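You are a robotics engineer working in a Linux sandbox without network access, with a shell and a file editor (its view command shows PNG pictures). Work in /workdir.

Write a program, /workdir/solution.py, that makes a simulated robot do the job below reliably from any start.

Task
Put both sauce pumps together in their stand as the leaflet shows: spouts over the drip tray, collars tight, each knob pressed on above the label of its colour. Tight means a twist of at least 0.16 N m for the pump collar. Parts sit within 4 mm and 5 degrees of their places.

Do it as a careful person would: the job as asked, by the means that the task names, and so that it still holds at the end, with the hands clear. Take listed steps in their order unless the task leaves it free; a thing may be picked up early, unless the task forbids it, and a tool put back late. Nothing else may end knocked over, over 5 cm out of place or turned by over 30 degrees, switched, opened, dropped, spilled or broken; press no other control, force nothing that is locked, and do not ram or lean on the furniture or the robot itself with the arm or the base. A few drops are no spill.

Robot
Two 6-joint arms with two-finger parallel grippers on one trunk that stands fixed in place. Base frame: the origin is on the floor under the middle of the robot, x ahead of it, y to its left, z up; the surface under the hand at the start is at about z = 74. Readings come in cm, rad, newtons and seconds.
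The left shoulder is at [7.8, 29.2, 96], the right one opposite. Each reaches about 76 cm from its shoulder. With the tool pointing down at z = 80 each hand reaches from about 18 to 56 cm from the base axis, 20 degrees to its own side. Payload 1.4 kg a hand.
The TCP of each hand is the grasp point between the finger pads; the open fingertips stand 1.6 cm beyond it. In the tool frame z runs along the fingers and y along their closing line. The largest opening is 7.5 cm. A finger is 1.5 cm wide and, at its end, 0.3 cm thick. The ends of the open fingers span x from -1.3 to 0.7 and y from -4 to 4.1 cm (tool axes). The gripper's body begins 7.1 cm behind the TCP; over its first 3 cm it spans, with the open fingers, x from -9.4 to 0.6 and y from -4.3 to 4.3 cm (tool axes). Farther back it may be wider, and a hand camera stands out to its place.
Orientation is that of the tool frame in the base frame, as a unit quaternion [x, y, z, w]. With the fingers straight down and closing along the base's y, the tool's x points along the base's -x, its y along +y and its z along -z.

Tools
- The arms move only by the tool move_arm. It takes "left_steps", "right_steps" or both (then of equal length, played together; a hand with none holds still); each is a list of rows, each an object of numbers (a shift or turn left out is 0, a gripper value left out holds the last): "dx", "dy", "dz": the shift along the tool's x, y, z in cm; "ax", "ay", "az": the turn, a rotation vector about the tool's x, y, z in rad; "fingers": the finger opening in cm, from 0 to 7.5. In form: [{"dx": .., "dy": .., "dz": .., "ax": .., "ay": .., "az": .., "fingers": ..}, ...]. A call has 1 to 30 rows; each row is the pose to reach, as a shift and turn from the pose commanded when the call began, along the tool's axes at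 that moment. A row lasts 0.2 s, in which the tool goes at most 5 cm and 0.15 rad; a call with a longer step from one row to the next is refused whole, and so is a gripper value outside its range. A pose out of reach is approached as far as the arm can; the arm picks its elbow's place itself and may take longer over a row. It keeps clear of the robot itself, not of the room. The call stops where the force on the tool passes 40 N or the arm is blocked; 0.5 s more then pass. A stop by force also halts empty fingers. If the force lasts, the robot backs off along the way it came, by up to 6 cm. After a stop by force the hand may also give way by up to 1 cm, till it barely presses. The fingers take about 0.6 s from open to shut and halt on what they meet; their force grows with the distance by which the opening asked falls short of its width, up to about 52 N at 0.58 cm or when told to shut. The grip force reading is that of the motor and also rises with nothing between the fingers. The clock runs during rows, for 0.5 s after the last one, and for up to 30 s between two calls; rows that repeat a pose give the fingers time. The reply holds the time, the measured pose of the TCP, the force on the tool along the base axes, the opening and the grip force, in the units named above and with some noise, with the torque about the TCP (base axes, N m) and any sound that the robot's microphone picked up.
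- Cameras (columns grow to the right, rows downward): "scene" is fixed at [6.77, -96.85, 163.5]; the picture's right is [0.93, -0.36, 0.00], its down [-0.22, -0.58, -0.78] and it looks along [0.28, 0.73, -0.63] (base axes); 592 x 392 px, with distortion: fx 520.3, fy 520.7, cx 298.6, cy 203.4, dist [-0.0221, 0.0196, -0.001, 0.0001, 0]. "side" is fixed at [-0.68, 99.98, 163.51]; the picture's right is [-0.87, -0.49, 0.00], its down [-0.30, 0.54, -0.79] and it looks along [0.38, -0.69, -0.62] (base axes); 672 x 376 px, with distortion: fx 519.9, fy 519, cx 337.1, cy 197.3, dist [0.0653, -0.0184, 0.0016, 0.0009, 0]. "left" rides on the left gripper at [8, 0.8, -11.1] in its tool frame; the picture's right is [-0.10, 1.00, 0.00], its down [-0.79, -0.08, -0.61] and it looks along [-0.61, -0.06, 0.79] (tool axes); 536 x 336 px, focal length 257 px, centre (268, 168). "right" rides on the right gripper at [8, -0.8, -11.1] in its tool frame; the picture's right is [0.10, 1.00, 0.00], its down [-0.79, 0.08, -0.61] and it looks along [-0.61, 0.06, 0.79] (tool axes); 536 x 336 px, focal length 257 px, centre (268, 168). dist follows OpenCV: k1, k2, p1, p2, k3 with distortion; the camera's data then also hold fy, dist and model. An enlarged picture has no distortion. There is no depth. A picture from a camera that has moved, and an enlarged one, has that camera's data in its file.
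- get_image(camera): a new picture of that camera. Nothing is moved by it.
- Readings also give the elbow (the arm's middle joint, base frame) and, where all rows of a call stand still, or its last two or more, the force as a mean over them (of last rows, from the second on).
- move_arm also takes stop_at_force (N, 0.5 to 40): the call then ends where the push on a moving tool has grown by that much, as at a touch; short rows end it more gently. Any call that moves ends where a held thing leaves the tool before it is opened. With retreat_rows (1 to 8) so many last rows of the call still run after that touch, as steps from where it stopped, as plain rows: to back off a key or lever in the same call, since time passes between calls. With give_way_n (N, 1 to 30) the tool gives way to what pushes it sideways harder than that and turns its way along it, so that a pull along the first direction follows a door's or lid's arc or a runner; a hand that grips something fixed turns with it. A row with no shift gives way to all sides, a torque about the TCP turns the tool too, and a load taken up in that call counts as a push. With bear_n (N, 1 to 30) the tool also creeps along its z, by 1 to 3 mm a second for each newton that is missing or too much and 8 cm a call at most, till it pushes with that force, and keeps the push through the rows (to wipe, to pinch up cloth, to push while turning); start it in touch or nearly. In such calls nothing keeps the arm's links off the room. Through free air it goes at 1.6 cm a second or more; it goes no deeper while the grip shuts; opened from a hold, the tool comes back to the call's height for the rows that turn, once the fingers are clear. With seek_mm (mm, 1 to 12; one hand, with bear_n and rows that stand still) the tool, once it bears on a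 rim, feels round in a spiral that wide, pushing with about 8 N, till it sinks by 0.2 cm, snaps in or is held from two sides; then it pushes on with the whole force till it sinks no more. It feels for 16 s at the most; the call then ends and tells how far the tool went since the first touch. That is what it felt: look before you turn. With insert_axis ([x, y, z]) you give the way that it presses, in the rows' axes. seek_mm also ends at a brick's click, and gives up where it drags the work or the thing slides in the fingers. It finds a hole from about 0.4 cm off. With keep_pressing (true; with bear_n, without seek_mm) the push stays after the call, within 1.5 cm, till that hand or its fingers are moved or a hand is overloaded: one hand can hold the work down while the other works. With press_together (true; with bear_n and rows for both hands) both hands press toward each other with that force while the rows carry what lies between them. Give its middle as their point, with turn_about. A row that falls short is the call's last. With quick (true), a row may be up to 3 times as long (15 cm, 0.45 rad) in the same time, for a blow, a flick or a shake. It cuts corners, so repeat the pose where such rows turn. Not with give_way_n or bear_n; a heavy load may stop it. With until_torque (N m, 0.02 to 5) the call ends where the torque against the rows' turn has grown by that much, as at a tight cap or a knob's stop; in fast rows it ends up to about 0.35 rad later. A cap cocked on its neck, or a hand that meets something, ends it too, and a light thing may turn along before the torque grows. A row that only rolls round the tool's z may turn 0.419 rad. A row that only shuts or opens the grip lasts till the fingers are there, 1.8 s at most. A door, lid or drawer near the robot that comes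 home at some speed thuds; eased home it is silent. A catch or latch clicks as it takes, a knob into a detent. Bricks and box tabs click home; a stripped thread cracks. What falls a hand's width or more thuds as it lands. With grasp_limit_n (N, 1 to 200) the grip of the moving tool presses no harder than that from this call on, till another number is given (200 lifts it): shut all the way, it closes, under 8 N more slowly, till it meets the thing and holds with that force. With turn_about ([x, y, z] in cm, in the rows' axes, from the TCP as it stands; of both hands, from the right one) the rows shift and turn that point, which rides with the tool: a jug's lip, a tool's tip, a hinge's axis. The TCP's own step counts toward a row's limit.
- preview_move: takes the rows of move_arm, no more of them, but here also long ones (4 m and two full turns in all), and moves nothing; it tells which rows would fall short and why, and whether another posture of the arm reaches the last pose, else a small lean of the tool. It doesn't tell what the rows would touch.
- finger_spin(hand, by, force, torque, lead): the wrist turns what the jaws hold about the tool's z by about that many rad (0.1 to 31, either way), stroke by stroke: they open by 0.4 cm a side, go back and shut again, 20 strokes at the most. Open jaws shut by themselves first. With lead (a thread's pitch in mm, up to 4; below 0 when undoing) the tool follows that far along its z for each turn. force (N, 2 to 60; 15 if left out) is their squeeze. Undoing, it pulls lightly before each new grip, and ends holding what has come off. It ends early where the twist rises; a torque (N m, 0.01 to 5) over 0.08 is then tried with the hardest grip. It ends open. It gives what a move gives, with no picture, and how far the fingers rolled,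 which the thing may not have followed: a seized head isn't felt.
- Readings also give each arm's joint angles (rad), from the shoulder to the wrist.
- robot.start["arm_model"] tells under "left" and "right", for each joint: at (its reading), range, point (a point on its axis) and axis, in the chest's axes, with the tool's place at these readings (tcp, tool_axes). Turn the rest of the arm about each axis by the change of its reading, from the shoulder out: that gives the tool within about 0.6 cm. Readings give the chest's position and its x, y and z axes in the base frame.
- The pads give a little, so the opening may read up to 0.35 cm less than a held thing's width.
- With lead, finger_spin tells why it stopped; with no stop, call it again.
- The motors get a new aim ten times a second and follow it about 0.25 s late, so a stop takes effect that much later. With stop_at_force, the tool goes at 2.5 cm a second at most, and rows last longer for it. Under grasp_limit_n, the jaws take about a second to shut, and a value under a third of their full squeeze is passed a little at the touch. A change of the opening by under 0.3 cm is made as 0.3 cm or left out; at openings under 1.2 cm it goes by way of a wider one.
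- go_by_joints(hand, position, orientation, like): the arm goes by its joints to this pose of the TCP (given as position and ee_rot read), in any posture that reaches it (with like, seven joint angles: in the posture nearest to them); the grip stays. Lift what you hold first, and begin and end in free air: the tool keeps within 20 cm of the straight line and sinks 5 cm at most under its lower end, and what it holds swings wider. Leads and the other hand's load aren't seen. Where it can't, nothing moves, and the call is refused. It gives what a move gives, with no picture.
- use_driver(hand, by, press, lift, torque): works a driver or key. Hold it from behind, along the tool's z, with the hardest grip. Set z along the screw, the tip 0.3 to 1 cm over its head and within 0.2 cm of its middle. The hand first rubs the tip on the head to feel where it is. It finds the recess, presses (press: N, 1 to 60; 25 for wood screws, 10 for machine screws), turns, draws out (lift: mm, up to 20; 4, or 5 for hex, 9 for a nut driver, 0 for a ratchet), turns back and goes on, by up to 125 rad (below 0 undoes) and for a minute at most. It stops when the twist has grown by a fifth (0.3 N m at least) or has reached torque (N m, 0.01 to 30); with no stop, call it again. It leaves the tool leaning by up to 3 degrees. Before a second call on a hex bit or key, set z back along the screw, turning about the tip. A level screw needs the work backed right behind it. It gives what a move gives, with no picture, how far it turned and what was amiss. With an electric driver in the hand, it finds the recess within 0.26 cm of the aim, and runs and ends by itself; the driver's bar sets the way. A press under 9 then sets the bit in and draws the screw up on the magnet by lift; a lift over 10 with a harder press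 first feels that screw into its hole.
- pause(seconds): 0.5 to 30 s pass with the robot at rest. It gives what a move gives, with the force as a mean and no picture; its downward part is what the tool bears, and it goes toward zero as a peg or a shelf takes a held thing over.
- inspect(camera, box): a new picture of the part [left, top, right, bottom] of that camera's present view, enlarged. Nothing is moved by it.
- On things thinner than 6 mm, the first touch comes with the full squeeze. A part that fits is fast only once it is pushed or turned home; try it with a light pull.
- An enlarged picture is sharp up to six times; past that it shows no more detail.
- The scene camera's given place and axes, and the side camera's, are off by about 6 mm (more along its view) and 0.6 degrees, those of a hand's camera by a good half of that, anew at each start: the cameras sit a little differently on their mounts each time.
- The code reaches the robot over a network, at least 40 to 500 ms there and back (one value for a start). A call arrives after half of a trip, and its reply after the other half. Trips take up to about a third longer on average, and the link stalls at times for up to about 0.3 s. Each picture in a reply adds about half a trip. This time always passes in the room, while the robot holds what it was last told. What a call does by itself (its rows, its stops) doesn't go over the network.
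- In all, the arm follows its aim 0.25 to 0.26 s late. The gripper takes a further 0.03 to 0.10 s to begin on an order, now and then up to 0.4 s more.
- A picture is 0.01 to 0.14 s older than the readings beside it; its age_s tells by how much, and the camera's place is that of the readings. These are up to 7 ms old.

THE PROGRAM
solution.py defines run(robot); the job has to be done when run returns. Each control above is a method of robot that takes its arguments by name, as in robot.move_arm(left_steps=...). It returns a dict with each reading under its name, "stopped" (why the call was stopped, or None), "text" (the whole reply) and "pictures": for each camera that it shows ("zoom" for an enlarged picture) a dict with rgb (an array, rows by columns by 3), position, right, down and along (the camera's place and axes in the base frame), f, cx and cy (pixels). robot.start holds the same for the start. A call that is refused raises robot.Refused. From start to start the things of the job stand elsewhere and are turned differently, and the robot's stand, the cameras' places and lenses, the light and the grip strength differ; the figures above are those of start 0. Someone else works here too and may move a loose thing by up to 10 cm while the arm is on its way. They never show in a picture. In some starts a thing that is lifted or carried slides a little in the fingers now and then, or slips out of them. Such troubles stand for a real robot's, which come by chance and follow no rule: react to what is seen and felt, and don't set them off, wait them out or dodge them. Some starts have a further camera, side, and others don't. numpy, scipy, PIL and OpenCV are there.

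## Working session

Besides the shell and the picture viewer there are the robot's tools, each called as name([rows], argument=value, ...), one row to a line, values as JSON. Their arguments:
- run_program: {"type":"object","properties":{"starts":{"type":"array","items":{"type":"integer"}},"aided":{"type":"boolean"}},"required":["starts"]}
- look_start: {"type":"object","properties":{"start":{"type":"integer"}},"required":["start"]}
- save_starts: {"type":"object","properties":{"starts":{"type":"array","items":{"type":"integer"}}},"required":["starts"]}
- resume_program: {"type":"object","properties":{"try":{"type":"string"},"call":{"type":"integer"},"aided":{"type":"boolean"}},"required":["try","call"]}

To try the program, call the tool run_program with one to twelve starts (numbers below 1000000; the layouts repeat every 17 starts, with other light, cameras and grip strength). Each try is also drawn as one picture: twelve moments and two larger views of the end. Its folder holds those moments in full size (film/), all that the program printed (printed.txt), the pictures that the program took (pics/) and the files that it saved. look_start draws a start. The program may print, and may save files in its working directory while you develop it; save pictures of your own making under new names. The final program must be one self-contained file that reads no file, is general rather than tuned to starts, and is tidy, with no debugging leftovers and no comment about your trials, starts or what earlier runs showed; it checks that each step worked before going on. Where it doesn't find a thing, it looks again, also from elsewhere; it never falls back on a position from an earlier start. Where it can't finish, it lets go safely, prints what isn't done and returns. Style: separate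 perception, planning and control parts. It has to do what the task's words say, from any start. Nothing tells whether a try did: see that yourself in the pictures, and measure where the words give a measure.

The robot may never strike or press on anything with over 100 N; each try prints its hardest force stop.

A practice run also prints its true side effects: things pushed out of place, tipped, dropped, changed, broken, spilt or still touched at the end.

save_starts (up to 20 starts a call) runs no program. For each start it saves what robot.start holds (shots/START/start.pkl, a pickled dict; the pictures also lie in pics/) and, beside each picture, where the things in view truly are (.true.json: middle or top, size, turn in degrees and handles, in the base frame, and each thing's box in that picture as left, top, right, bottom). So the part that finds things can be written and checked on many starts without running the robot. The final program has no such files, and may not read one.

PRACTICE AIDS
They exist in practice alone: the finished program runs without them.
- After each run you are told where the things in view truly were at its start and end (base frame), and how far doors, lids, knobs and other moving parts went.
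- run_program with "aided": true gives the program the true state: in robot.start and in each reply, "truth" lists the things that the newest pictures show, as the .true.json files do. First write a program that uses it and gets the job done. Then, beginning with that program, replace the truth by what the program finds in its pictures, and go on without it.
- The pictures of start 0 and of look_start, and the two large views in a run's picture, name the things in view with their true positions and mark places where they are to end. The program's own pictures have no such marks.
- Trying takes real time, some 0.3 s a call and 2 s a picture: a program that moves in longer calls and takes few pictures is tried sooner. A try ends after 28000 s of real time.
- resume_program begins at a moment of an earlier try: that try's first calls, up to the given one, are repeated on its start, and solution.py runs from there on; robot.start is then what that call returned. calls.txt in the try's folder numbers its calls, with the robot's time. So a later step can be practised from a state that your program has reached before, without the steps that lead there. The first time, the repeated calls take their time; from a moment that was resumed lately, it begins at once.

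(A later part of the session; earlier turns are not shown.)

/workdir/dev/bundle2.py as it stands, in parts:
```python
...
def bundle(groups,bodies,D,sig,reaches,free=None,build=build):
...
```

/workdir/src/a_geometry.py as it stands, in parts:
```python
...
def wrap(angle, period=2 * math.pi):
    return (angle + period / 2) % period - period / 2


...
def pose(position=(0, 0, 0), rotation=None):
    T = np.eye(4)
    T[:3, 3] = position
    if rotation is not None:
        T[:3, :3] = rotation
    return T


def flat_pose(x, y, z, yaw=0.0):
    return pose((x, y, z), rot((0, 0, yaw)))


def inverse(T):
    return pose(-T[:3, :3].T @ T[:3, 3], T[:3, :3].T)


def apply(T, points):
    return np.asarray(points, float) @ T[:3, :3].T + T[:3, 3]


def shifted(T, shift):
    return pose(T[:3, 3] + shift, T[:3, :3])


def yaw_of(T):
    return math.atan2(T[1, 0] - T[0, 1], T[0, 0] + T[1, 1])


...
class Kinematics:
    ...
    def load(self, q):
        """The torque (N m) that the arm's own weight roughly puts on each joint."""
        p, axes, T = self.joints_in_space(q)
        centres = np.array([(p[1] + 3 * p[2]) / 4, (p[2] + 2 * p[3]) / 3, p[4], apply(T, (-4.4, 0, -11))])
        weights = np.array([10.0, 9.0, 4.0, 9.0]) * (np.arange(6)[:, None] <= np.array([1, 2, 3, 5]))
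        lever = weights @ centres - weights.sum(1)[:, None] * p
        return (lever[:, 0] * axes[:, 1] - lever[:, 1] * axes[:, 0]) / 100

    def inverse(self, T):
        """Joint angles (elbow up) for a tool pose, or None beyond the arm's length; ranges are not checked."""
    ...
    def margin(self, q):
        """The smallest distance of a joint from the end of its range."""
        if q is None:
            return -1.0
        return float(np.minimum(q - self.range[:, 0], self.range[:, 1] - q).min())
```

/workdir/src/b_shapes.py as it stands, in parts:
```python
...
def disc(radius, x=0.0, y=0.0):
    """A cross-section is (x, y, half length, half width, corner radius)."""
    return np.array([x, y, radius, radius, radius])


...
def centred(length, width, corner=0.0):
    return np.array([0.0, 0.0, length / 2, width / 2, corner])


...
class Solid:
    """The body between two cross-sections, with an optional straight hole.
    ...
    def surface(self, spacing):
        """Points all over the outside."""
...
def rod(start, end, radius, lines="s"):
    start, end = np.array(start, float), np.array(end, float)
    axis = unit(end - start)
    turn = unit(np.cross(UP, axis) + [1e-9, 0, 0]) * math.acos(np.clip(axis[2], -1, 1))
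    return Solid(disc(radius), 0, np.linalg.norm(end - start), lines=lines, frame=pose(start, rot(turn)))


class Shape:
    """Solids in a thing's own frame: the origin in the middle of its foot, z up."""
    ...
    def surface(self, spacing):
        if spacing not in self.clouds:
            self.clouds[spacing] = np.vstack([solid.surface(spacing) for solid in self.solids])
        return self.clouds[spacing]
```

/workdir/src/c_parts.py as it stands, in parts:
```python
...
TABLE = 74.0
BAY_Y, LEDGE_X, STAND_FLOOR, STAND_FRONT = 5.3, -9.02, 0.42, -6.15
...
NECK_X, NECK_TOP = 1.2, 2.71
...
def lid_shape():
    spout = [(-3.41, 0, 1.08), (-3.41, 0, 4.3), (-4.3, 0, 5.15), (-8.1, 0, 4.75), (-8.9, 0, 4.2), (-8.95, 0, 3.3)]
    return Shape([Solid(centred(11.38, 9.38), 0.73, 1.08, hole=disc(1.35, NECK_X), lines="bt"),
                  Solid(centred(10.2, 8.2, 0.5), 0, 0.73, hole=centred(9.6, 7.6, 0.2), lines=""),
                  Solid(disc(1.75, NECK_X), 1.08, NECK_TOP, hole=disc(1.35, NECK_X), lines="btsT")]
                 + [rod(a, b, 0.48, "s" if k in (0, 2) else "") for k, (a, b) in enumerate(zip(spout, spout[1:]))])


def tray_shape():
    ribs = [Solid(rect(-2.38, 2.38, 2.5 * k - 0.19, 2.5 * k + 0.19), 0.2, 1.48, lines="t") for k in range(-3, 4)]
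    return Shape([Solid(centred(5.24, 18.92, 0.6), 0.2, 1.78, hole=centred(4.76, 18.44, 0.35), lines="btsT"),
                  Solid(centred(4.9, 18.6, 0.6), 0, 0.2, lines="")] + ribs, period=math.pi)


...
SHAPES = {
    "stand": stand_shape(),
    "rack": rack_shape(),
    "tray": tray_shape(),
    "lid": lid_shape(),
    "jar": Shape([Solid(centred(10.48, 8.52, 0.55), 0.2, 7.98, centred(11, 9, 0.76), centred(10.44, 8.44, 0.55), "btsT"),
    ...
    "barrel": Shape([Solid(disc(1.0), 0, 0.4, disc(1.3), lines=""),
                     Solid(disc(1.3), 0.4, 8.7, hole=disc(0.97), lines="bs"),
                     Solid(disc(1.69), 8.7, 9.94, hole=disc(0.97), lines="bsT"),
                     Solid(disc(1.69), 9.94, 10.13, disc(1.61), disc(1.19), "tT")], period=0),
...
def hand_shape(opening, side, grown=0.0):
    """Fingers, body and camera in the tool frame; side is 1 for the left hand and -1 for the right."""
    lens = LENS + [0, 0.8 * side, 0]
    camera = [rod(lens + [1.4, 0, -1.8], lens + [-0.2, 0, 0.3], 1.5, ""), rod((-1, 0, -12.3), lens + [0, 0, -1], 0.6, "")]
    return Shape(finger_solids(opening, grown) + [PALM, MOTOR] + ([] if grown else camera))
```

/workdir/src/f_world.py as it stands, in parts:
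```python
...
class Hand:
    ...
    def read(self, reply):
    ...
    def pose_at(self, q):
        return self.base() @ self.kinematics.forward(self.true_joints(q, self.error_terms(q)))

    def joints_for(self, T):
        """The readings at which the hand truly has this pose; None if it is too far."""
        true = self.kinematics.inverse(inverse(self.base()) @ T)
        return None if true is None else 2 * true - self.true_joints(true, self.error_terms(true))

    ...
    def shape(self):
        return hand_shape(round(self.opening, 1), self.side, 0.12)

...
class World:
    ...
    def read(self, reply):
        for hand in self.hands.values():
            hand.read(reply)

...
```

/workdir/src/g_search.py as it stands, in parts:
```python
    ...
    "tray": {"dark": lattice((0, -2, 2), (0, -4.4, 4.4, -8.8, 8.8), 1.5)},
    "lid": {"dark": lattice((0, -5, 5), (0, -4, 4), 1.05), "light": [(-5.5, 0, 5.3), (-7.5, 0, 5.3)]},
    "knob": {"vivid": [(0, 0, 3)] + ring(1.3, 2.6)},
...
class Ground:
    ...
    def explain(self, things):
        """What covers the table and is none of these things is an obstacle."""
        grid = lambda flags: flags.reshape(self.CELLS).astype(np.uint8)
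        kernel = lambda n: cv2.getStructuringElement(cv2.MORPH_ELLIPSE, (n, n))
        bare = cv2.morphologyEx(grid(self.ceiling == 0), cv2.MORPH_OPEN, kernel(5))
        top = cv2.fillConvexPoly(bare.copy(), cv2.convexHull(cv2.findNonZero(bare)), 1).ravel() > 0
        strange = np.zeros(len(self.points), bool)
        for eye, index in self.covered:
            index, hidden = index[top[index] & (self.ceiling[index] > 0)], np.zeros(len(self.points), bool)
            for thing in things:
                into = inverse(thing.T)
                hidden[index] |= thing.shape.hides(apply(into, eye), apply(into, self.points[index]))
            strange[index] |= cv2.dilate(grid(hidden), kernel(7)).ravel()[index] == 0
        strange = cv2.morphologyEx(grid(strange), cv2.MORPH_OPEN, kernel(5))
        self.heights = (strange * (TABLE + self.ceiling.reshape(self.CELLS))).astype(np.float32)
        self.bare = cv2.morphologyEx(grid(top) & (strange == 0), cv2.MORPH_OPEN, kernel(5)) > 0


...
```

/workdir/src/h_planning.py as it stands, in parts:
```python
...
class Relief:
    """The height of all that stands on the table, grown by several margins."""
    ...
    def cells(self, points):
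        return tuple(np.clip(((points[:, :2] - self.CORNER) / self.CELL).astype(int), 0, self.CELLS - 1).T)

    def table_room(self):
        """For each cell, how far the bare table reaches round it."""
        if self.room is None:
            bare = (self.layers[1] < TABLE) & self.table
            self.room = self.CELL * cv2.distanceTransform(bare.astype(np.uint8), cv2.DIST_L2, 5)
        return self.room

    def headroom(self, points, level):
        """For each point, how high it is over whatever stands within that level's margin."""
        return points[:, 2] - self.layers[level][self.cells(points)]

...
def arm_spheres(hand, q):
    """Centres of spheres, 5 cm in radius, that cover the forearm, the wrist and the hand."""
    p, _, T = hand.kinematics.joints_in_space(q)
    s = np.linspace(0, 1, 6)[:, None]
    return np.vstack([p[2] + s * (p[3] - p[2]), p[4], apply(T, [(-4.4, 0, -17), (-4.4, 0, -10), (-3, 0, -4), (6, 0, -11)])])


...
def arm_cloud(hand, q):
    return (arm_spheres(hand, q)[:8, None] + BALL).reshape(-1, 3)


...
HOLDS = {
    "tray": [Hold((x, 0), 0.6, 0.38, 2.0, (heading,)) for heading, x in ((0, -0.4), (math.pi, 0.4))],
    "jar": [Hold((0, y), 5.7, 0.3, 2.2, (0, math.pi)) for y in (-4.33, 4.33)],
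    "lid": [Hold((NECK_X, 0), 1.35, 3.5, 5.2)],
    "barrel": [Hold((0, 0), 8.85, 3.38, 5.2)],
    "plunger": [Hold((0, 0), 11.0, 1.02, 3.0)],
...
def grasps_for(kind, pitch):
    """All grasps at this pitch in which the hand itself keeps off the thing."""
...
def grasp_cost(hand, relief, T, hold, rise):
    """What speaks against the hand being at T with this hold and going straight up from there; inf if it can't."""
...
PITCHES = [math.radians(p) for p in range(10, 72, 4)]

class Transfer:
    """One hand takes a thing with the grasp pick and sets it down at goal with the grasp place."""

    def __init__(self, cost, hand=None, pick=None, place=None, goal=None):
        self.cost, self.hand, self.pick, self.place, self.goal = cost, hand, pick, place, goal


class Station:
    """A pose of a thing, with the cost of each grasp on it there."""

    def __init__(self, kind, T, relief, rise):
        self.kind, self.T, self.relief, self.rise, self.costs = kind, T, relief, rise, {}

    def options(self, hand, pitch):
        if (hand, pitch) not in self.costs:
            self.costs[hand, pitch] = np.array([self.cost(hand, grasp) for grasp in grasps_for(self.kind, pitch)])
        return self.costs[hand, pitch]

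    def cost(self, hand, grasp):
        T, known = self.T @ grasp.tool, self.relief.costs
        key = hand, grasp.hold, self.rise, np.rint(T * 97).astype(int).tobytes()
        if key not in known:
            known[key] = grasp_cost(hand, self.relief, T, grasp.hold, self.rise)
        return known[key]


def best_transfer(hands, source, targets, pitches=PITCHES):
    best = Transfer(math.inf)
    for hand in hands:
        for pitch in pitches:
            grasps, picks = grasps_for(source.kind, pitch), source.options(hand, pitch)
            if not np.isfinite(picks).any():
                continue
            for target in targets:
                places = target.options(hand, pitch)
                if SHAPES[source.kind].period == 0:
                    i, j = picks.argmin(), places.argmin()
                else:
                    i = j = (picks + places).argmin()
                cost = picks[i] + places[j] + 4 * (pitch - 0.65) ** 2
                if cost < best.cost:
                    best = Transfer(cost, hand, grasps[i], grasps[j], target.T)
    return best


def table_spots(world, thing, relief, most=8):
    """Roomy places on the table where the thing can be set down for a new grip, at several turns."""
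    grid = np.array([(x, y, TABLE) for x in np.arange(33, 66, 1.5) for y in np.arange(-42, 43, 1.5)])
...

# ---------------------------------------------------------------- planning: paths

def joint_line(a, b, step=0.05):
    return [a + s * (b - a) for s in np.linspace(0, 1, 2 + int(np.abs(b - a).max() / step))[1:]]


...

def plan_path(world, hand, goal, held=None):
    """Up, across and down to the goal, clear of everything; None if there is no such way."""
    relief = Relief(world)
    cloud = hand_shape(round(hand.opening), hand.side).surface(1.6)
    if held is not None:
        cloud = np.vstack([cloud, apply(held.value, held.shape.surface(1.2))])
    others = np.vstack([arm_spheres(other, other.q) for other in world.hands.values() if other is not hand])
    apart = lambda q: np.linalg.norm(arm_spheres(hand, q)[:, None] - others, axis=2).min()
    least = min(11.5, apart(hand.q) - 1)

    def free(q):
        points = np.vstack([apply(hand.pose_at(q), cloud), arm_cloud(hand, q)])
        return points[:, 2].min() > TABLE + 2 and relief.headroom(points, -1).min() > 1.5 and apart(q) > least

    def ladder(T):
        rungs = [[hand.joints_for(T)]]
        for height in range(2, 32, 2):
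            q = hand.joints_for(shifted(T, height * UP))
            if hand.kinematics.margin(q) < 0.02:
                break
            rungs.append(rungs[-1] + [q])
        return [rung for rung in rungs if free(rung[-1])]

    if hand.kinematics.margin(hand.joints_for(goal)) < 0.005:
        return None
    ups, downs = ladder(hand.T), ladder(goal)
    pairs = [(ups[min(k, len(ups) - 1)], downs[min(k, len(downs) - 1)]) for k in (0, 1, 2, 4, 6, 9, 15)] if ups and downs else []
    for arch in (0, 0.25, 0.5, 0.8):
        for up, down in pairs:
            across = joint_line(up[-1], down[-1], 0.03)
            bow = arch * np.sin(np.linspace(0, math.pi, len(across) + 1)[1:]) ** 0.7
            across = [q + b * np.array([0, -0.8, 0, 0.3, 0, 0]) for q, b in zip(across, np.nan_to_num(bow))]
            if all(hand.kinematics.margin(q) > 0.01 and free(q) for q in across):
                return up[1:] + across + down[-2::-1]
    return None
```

View /tmp/m.png

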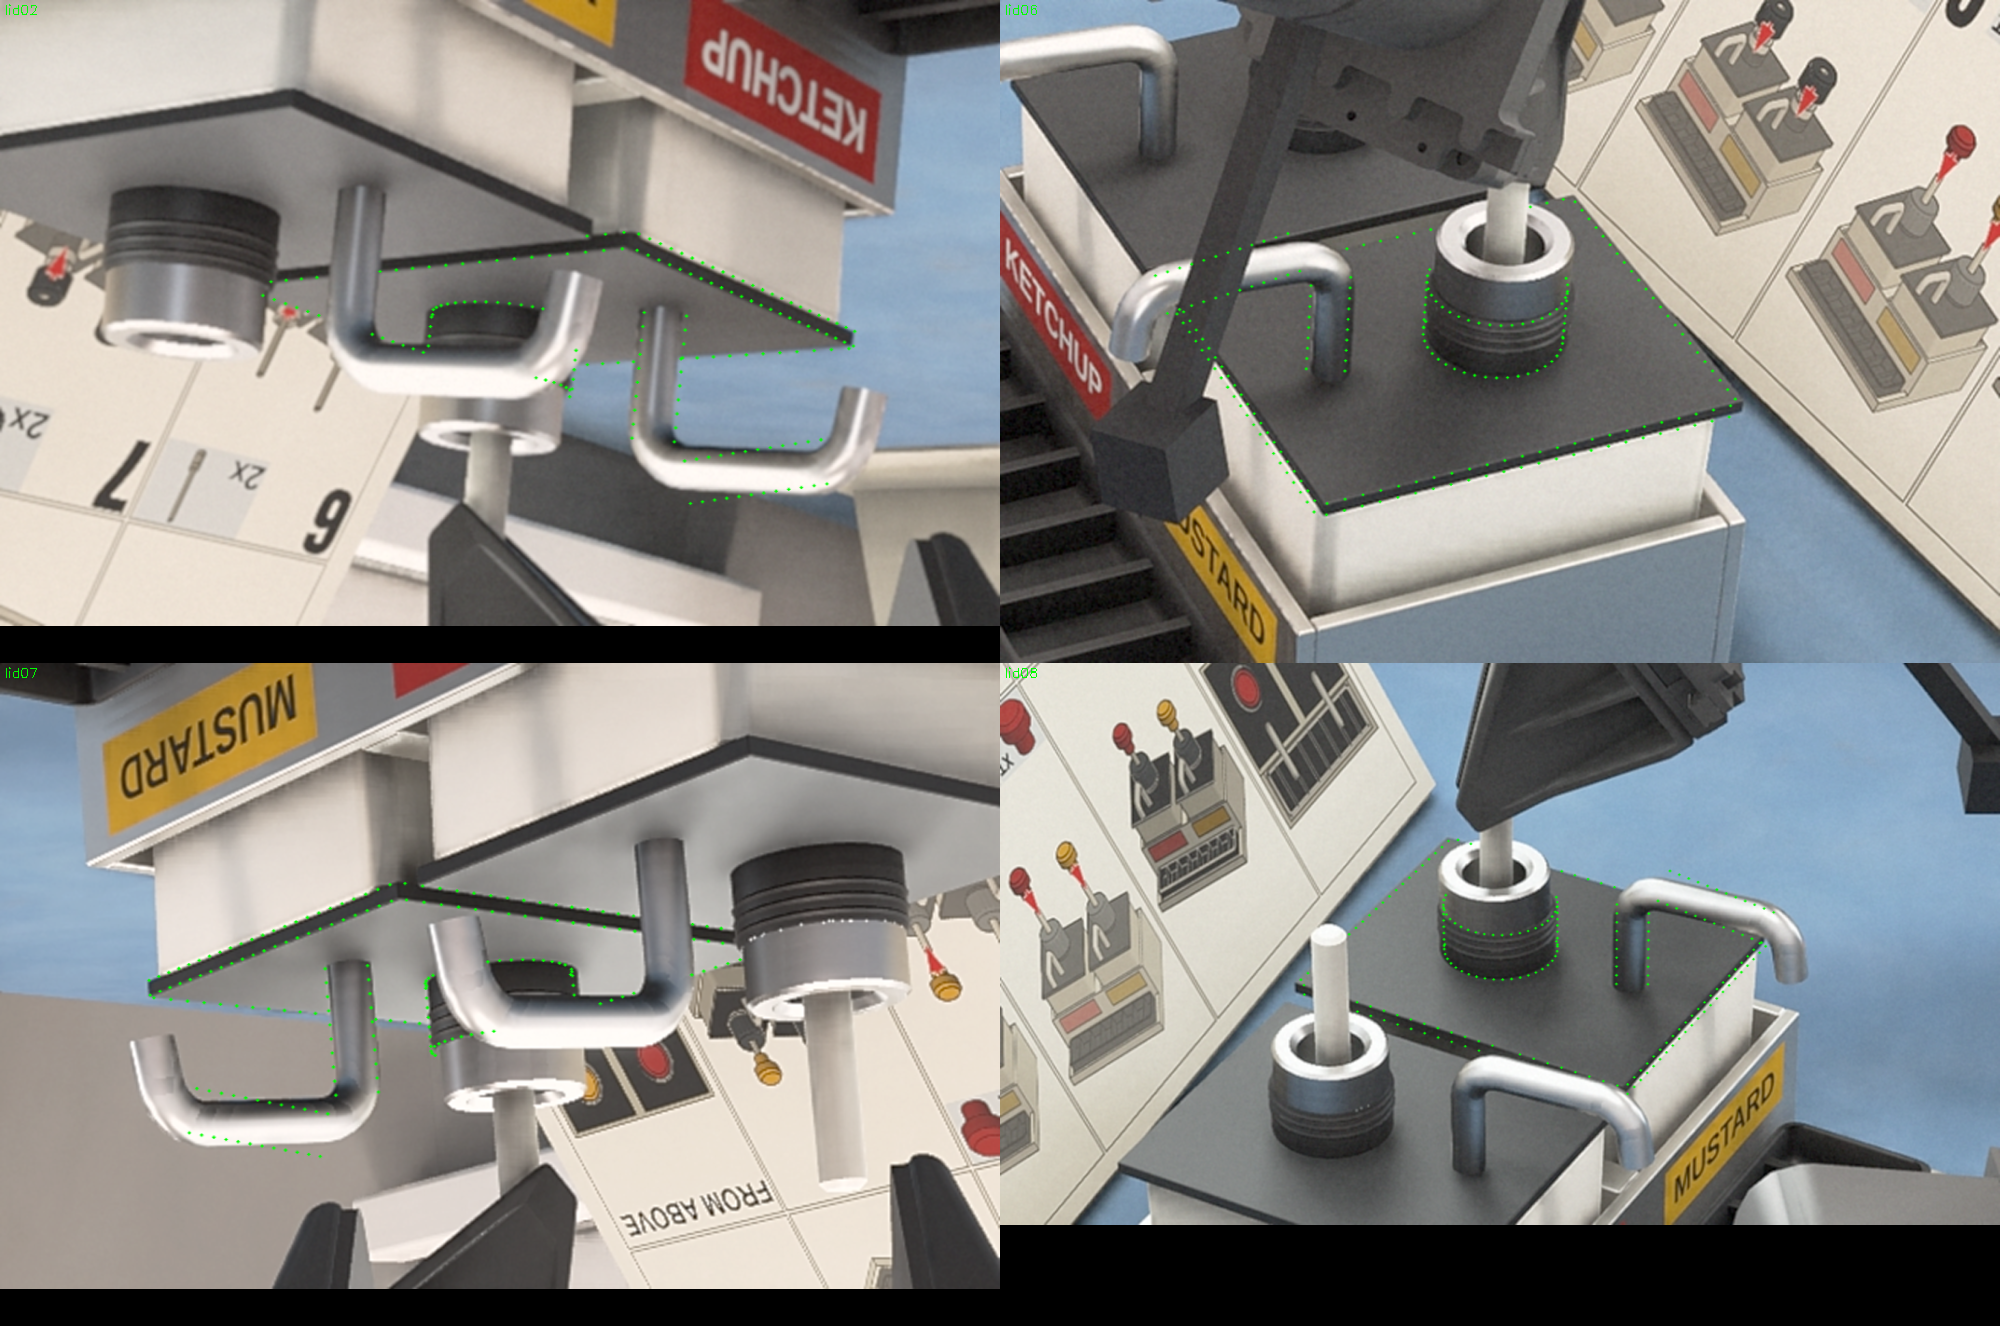

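```bash
cd /workdir; cat > dev/lidfit.py <<'E'
import sys; sys.path[:0]=['/workdir/src','/workdir/dev']
from bundle2 import bundle
from aid import *
L=pickle.load(open('/tmp/lids.pkl','rb'))
D=dict(a=5.69,b=4.69,z0=.73,z1=1.08,nx=1.2,nr=1.75,x0=-3.41,r=.47,za=5.0,zb=5.0,x1=-8.9,x2=-8.95,ze=3.0)
def build(D):
    g=type('o',(),D); sp=[(g.x0,0,g.z1),(g.x0,0,4.2),(-4.2,0,g.za),(-7.9,0,g.zb),(g.x1,0,4.1),(g.x2,0,g.ze)]
    return {'lid':Shape([Solid(centred(2*g.a,2*g.b),g.z0,g.z1,hole=disc(1.35,g.nx),lines='bt'),Solid(disc(g.nr,g.nx),g.z1,NECK_TOP,hole=disc(1.35,g.nx),lines='bs')]+
       [rod(a,b,g.r,{0:'s',2:'s',4:'st'}.get(k,'')) for k,(a,b) in enumerate(zip(sp,sp[1:]))])}
groups=[];bodies={}
for i,(f,r,T,held,sc) in enumerate(L):
    C=r['C']; pic=dict(rgb=cv2.imdecode(r['jpg'],1),f=r['f'],cx=r['centre'][0]+.5,cy=r['centre'][1]+.5,position=C[:3,3],right=C[:3,0],down=C[:3,1],along=C[:3,2])
    bodies[i]=dict(kind='lid',T=T,T0=T,sig=np.array([.08]*3+[.008]*3))
    ex=[(SHAPES[k],inverse(C)@U) for k,U,_,_ in r['things'] if U is not T and np.linalg.norm(U[:3,3]-T[:3,3])<15]+[(hand_shape(round(o,1),s),inverse(C)@H) for o,s,H in r['hands'] if np.linalg.norm(apply(H,LENS)-C[:3,3])>3]
    groups.append(dict(C=C,C0=C,sigC=[.01]*3+[1e-4]*3,bodies=[i],ex=ex,views=[dict(pic=pic,rel=np.eye(4))]))
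bundle(groups,bodies,D,dict(z0=.01,a=.05,b=.05),[.3,.25,.2,.12,.08,.06],build=build)
E
timeout 500 python3 dev/lidfit.py
```

```text
0.3 {'lid': 0.51}
0.25 {'lid': 0.51}
0.2 {'lid': 0.57}
0.12 {'lid': 0.65}
0.08 {'lid': 0.72}
0.06 {'lid': 0.75}
a=5.69(1) b=4.69(1) z0=0.73(1) z1=1.09(1) nx=1.22(1) nr=1.78(0) x0=-3.40(1) r=0.49(0) za=4.78(1) zb=5.05(1) x1=-8.77(1) x2=-8.89(1) ze=3.31(1)
```

```bash
cd /workdir; python3 - <<'E'
s=open('src/c_parts.py').read()
a=s.index("    spout = ["); b=s.index("def tray_shape")
s=s[:a]+'''    spout = [(-3.4, 0, 1.09), (-3.4, 0, 4.1), (-4.2, 0, 4.78), (-7.9, 0, 5.05), (-8.77, 0, 4.1), (-8.89, 0, 3.31)]
    return Shape([Solid(centred(11.38, 9.38), 0.73, 1.09, hole=disc(1.35, NECK_X), lines="bt"),
                  Solid(centred(10.2, 8.2), 0, 0.73, hole=centred(9.6, 7.6), lines=""),
                  Solid(disc(1.77, NECK_X), 1.09, NECK_TOP, hole=disc(1.35, NECK_X), lines="btsT")]
                 + [rod(a, b, 0.49, "" if k % 2 else "s") for k, (a, b) in enumerate(zip(spout, spout[1:]))])


'''+s[b:]
s=s.replace("Solid(disc(1.3), 0.4, 8.7,","Solid(disc(1.3), 0.4, 8.78,").replace("Solid(disc(1.69), 8.7, 9.94","Solid(disc(1.69), 8.78, 9.94")
open('src/c_parts.py','w').write(s)
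s=open('src/g_search.py').read()
s=s.replace("[(-5.5, 0, 5.3), (-7.5, 0, 5.3)]","[(-5.5, 0, 5.0), (-7.5, 0, 5.15)]")
s=s.replace('''        for eye, index in self.covered:
            index, hidden''','''        for k, (eye, index) in enumerate(self.covered):
            index, hidden''')
s=s.replace('''            strange[index] |= cv2.dilate(grid(hidden), kernel(7)).ravel()[index] == 0
''','''            index = index[cv2.dilate(grid(hidden), kernel(7)).ravel()[index] == 0]
            self.covered[k], strange[index] = (eye, index), True
''')
open('src/g_search.py','w').write(s)

s=open('src/h_planning.py').read()
a=s.index("class Transfer:"); b=s.index("# ---------------------------------------------------------------- planning: paths")
s=s[:a]+'''class Station:
    """A pose of a thing, with the cost of each grasp on it there."""

    def __init__(self, kind, T, relief, rise=6.0, socket=None):
        self.kind, self.T, self.relief, self.rise, self.socket, self.costs = kind, T, relief, rise, socket, {}

    def options(self, hand, pitch):
        if (hand, pitch) not in self.costs:
            self.costs[hand, pitch] = np.array([self.cost(hand, grasp) for grasp in grasps_for(self.kind, pitch)])
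        return self.costs[hand, pitch]

    def cost(self, hand, grasp):
        T, known = self.T @ grasp.tool, self.relief.costs
        key = hand, grasp.hold, self.rise, np.rint(T * 97).astype(int).tobytes()
        if key not in known:
            known[key] = grasp_cost(hand, self.relief, T, grasp.hold, self.rise)
        return known[key]


# ---------------------------------------------------------------- planning: where things go, and by which route


class Socket:
    """A place for a thing: its point at the height tip meets the point mouth of the support, then sinks by depth."""

    def __init__(self, kind, support, mouth, depth=0.0, tip=0.0, yaw=0.0):
        self.kind, self.support, self.mouth, self.depth, self.tip, self.yaw = kind, support, mouth, depth, tip, yaw

    def seat(self):
        frame = np.eye(4) if self.support is None else self.support.T
        return flat_pose(*(apply(frame, self.mouth) - (self.tip + self.depth) * UP), yaw_of(frame) + self.yaw)

    def station(self, relief):
        return Station(self.kind, self.seat(), relief, max(6.0, self.tip + self.depth + 3), self)

    def supports(self):
        chain, thing = [], self.support
        while thing is not None:
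            chain.append(thing)
            thing = thing.carrier
        return chain


SUPPORTS = {"tray": "stand", "jar": "stand", "lid": "jar", "barrel": "lid", "plunger": "barrel", "collar": "plunger",
            "knob": "plunger"}


def sockets_for(kind, side, support):
    """The places, all equally good, that the leaflet gives a thing on this support."""
    if kind == "tray":
        return [Socket(kind, support, (LEDGE_X, 0, 1.16), 1.16 - STAND_FLOOR, yaw=yaw) for yaw in (0, math.pi)]
    if kind == "jar":
        return [Socket(kind, support, (0, side * BAY_Y, 5.58), 5.58 - STAND_FLOOR, yaw=yaw) for yaw in (0, math.pi)]
    if kind == "lid":
        return [Socket(kind, support, (0, 0, 7.98), 0.71, yaw=math.pi * (support.value[0, 0] < 0))]
    mouth, depth, tip = {"barrel": ((NECK_X, 0, NECK_TOP), 8.78, 0), "plunger": ((0, 0, 10.13), 9.53, 0),
                         "collar": ((0, 0, 13.4), 3.3, 2.33), "knob": ((0, 0, 13.4), 1.1, 0)}[kind]
    return [Socket(kind, support, mouth, depth, tip)]


def table_spots(thing, relief, most=8):
    """Roomy places on the table where the thing can be set down, at several turns."""
    grid = np.array([(x, y, TABLE) for x in np.arange(33, 66, 1.5) for y in np.arange(-42, 43, 1.5)])
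    room = relief.table_room()[relief.cells(grid)]
    at, period = HOLDS[thing.kind][0].at if thing.kind == "lid" else (0, 0), thing.shape.period
    yaws = np.arange(0, period - 0.01, math.radians(20 if period > 4 else 15)) if period else [0.0]
    cloud, spots = thing.shape.surface(1.0), []
    merit = np.minimum(room, thing.shape.radius + 6) - 0.08 * np.abs(grid[:, 0] - 47) - 99 * (room < 3.5)
    for _ in range(most):
        k = merit.argmax()
        if merit[k] < 0:
            break
        for T in (flat_pose(*grid[k], yaw) @ pose((-at[0], -at[1], 0)) for yaw in yaws):
            if relief.table_room()[relief.cells(apply(T, cloud))].min() > 1.2:
                spots.append(Socket(thing.kind, None, T[:3, 3], yaw=yaw_of(T)).station(relief))
        merit[np.linalg.norm(grid - grid[k], axis=1) < 9] = -99
    return spots


class Transfer:
    """One hand takes a thing with the grasp pick and sets it into the socket with the grasp place."""

    def __init__(self, cost, hand=None, pick=None, place=None, socket=None):
        self.cost, self.hand, self.pick, self.place, self.socket = cost, hand, pick, place, socket


def best_transfer(hands, source, targets):
    best = Transfer(math.inf)
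    for hand in hands:
        for pitch in PITCHES:
            grasps, picks = grasps_for(source.kind, pitch), source.options(hand, pitch)
            if not np.isfinite(picks).any():
                continue
            for target in targets:
                places = target.options(hand, pitch)
                if SHAPES[source.kind].period == 0:
                    i, j = picks.argmin(), places.argmin()
                else:
                    i = j = (picks + places).argmin()
                cost = picks[i] + places[j] + 4 * (pitch - 0.65) ** 2
                if cost < best.cost:
                    best = Transfer(cost, hand, grasps[i], grasps[j], target.socket)
    return best


def best_route(world, thing, sockets, without=()):
    """The cheapest chain of transfers that brings the thing to one of the sockets; empty if there is none."""
    hands, relief = list(world.hands.values()), Relief(world, [thing, *without])
    source, targets = Station(thing.kind, thing.T, relief), [socket.station(relief) for socket in sockets]
    route = [best_transfer(hands, source, targets)]
    cost = route[0].cost
    if cost > 5.5:
        spots = table_spots(thing, relief)
        firsts = [best_transfer(hands, source, [spot]) for spot in spots]
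        for spot, first in sorted(zip(spots, firsts), key=lambda pair: pair[1].cost):
            if first.cost + 2.5 < cost:
                last = best_transfer(hands, spot, targets)
                if first.cost + last.cost + 0.5 < cost:
                    route, cost = [first, last], first.cost + last.cost + 0.5
    return route if math.isfinite(cost) else []


def way_aside(world, thing):
    """The cheapest transfer to some free place on the table, or None."""
    relief = Relief(world)
    transfer = best_transfer(world.hands.values(), Station(thing.kind, thing.T, Relief(world, [thing])), table_spots(thing, relief))
    return transfer if math.isfinite(transfer.cost) else None


def stands_under(thing, socket):
    """Whether the thing is in the way of one that is let down into the socket."""
    points, seated = thing.points(), apply(socket.seat(), SHAPES[socket.kind].surface(1.0))
    apart = points[:, None] - seated
    return bool(np.any((np.hypot(apart[..., 0], apart[..., 1]) < 1.3) & (apart[..., 2] > -0.5)))


def best_sweep(world, collar):
    """The hand, its pitch and the headings between which it can best turn the collar."""
    station, best = Station("collar", flat_pose(*collar.position), Relief(world, [collar]), 3), (-math.inf, None)
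    for hand in world.hands.values():
        for pitch in PITCHES:
            costs = sorted((wrap(g.heading), c) for g, c in zip(grasps_for("collar", pitch), station.options(hand, pitch)))
            first = None
            for heading, cost in costs:
                first = None if cost > 5 else heading if first is None else first
                if first is not None and heading > first + 0.3:
                    low = max(first, heading - 1.6)
                    merit = heading - low - 0.5 * pitch - 0.1 * abs(heading + low)
                    best = max(best, (merit, (hand, pitch, heading, low)), key=lambda pair: pair[0])
    return best[1]


'''+s[b:]
a=s.index("def plan_path")
s=s[:a]+'''def plan_path(world, hand, goal, held=None):
    """Up, across and down to the goal, clear of everything; None if there is no such way."""
    relief = Relief(world)
    cloud = hand_shape(round(hand.opening), hand.side).surface(1.6)
    if held is not None:
        cloud = np.vstack([cloud, apply(held.value, held.shape.surface(1.2))])
    others = np.vstack([arm_spheres(other, other.q) for other in world.hands.values() if other is not hand])
    apart = lambda q: np.linalg.norm(arm_spheres(hand, q)[:, None] - others, axis=2).min()
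    least = min(11.5, apart(hand.q) - 1)

    def free(q, level):
        points = np.vstack([apply(hand.pose_at(q), cloud), arm_cloud(hand, q)])
        return points[:, 2].min() > TABLE + 2 and relief.headroom(points, level).min() > 1.5 and apart(q) > least

    def ladder(T, level):
        rungs = [[hand.joints_for(T)]]
        for height in range(2, 32, 2):
            q = hand.joints_for(shifted(T, height * UP))
            if hand.kinematics.margin(q) < 0.02:
                break
            rungs.append(rungs[-1] + [q])
        return [rung for rung in rungs if rung[-1] is not None and free(rung[-1], level)]

    if hand.kinematics.margin(hand.joints_for(goal)) < 0.005:
        return None
    for level in (4, 3, 2):
        ups, downs = ladder(hand.T, level), ladder(goal, level)
        pairs = [(ups[min(k, len(ups) - 1)], downs[min(k, len(downs) - 1)]) for k in (0, 1, 2, 4, 6, 9, 15)] if ups and downs else []
        for arch in (0, 0.25, 0.5, 0.8):
            for up, down in pairs:
                across = joint_line(up[-1], down[-1], 0.03)
                bow = arch * np.abs(np.sin(np.linspace(0, math.pi, len(across) + 1)[1:])) ** 0.7
                across = [q + b * np.array([0, -0.8, 0, 0.3, 0, 0]) for q, b in zip(across, bow)]
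                if all(hand.kinematics.margin(q) > 0.004 and free(q, level) for q in across):
                    return up[1:] + across + down[-2::-1]
    return None
'''
open('src/h_planning.py','w').write(s)
E
grep -h "stroke\|closed" runs/02[123]*/printed.txt runs/017*/printed.txt | cut -c1-220 | tail -32
```

```text
   closed 4.43 51.9
stroke [3.6, 3.5, 1.7, 2.4] open 4.46 grip 9.6 lag -0.4 W [20.96 14.31  1.32 -2.95  5.48 -1.47] M [0.15, -0.09, 0.02] d [-0.28 -0.43 -0.33]
stroke [3.1, 1.2] open 4.54 grip 8.6 lag 0.1 W [-1.43 -0.36 -4.25  0.07 -0.42  0.03] M [0.03, 0.06, 0.0] d [-0.21 -0.15 -0.42]
stroke [1.9, 1.0] open 4.57 grip 7.5 lag -0.1 W [ 6.57  4.52 -2.47 -0.94  1.7  -0.47] M [0.05, -0.04, 0.02] d [-0.16 -0.05 -0.21]
stroke [2.2, 0.6] open 4.46 grip 9.8 lag -0.0 W [-4.31 -2.76 -5.66  0.59 -1.26  0.32] M [0.07, 0.03, 0.1] d [-0.22  0.03 -0.17]
stroke [2.0, 1.9, 1.2] open 4.43 grip 9.5 lag -0.1 W [-13.85  -8.33  -7.38   1.74  -3.71   0.88] M [0.12, 0.14, 0.03] d [-0.17 -0.02 -0.46]
stroke [3.4, 0.9] open 4.54 grip 10.7 lag -0.3 W [-12.4   -8.06  -7.42   1.71  -3.35   0.92] M [0.04, 0.02, -0.01] d [-0.12 -0.04 -0.23]
stroke [3.4, 0.5] open 4.54 grip 8.9 lag -0.0 W [-5.19 -3.35 -5.29  0.74 -1.42  0.38] M [0.1, -0.16, 0.01] d [-0.24 -0.12 -0.36]
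stroke [3.7, 0.8] open 4.43 grip 9.8 lag -0.3 W [-6.06 -3.66 -5.7   0.77 -1.72  0.46] M [0.16, -0.07, 0.03] d [-0.29 -0.06 -0.39]
stroke [3.4, 1.4, 0.6] open 4.54 grip 10.7 lag 0.1 W [ 4.32  3.11 -2.75 -0.69  1.17 -0.35] M [0.03, 0.03, 0.05] d [-0.05  0.04 -0.3 ]
stroke [3.1, 0.8] open 4.54 grip 11.1 lag -0.1 W [ 4.85  3.45 -2.83 -0.75  1.26 -0.36] M [0.02, -0.05, 0.03] d [-0.12 -0.01 -0.31]
stroke [3.4, 0.4] open 4.50 grip 12.1 lag 2.1 W [-0.14  0.27 -3.78 -0.06 -0.07 -0.37] M [0.09, 0.09, 0.45] d [-0.34  0.22 -0.31]
stroke [2.6, 0.3] open 4.50 grip 12.7 lag 2.1 W [-0.7   0.48 -2.8  -0.12 -0.13 -0.42] M [0.14, 0.01, 0.4] d [-0.47  0.06 -0.86]
stroke [2.8, 1.4, 0.9] open 4.50 grip 9.7 lag 2.0 W [-0.21  0.44 -3.17 -0.11 -0.12 -0.37] M [0.04, 0.17, 0.38] d [-0.58  0.04 -0.7 ]
stroke [1.3, 1.4, 2.4, 1.4] open 4.50 grip 12.4 lag 2.3 W [-0.53 -0.04 -2.47 -0.04 -0.04 -0.4 ] M [0.09, 0.06, 0.41] d [-0.52  0.22 -0.84]
stroke [2.5, 1.5, 1.3, 1.0] open 4.50 grip 9.6 lag 1.7 W [-0.44  0.02 -2.39 -0.08 -0.01 -0.31] M [0.09, -0.04, 0.34] d [-0.52  0.13 -0.83]
stroke [2.3, 0.7] open 4.50 grip 11.8 lag 1.4 W [-0.99  0.23 -2.67 -0.07 -0.05 -0.3 ] M [-0.05, 0.22, 0.28] d [-0.12  0.12 -0.57]
stroke [2.6, 0.6] open 4.54 grip 9.9 lag 1.7 W [-0.37 -0.01 -2.91 -0.05 -0.01 -0.3 ] M [0.14, -0.05, 0.37] d [-0.37  0.17 -0.63]
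   closed 0.29 51.6
   closed 0.25 52.1
   closed 0.25 52.3
```

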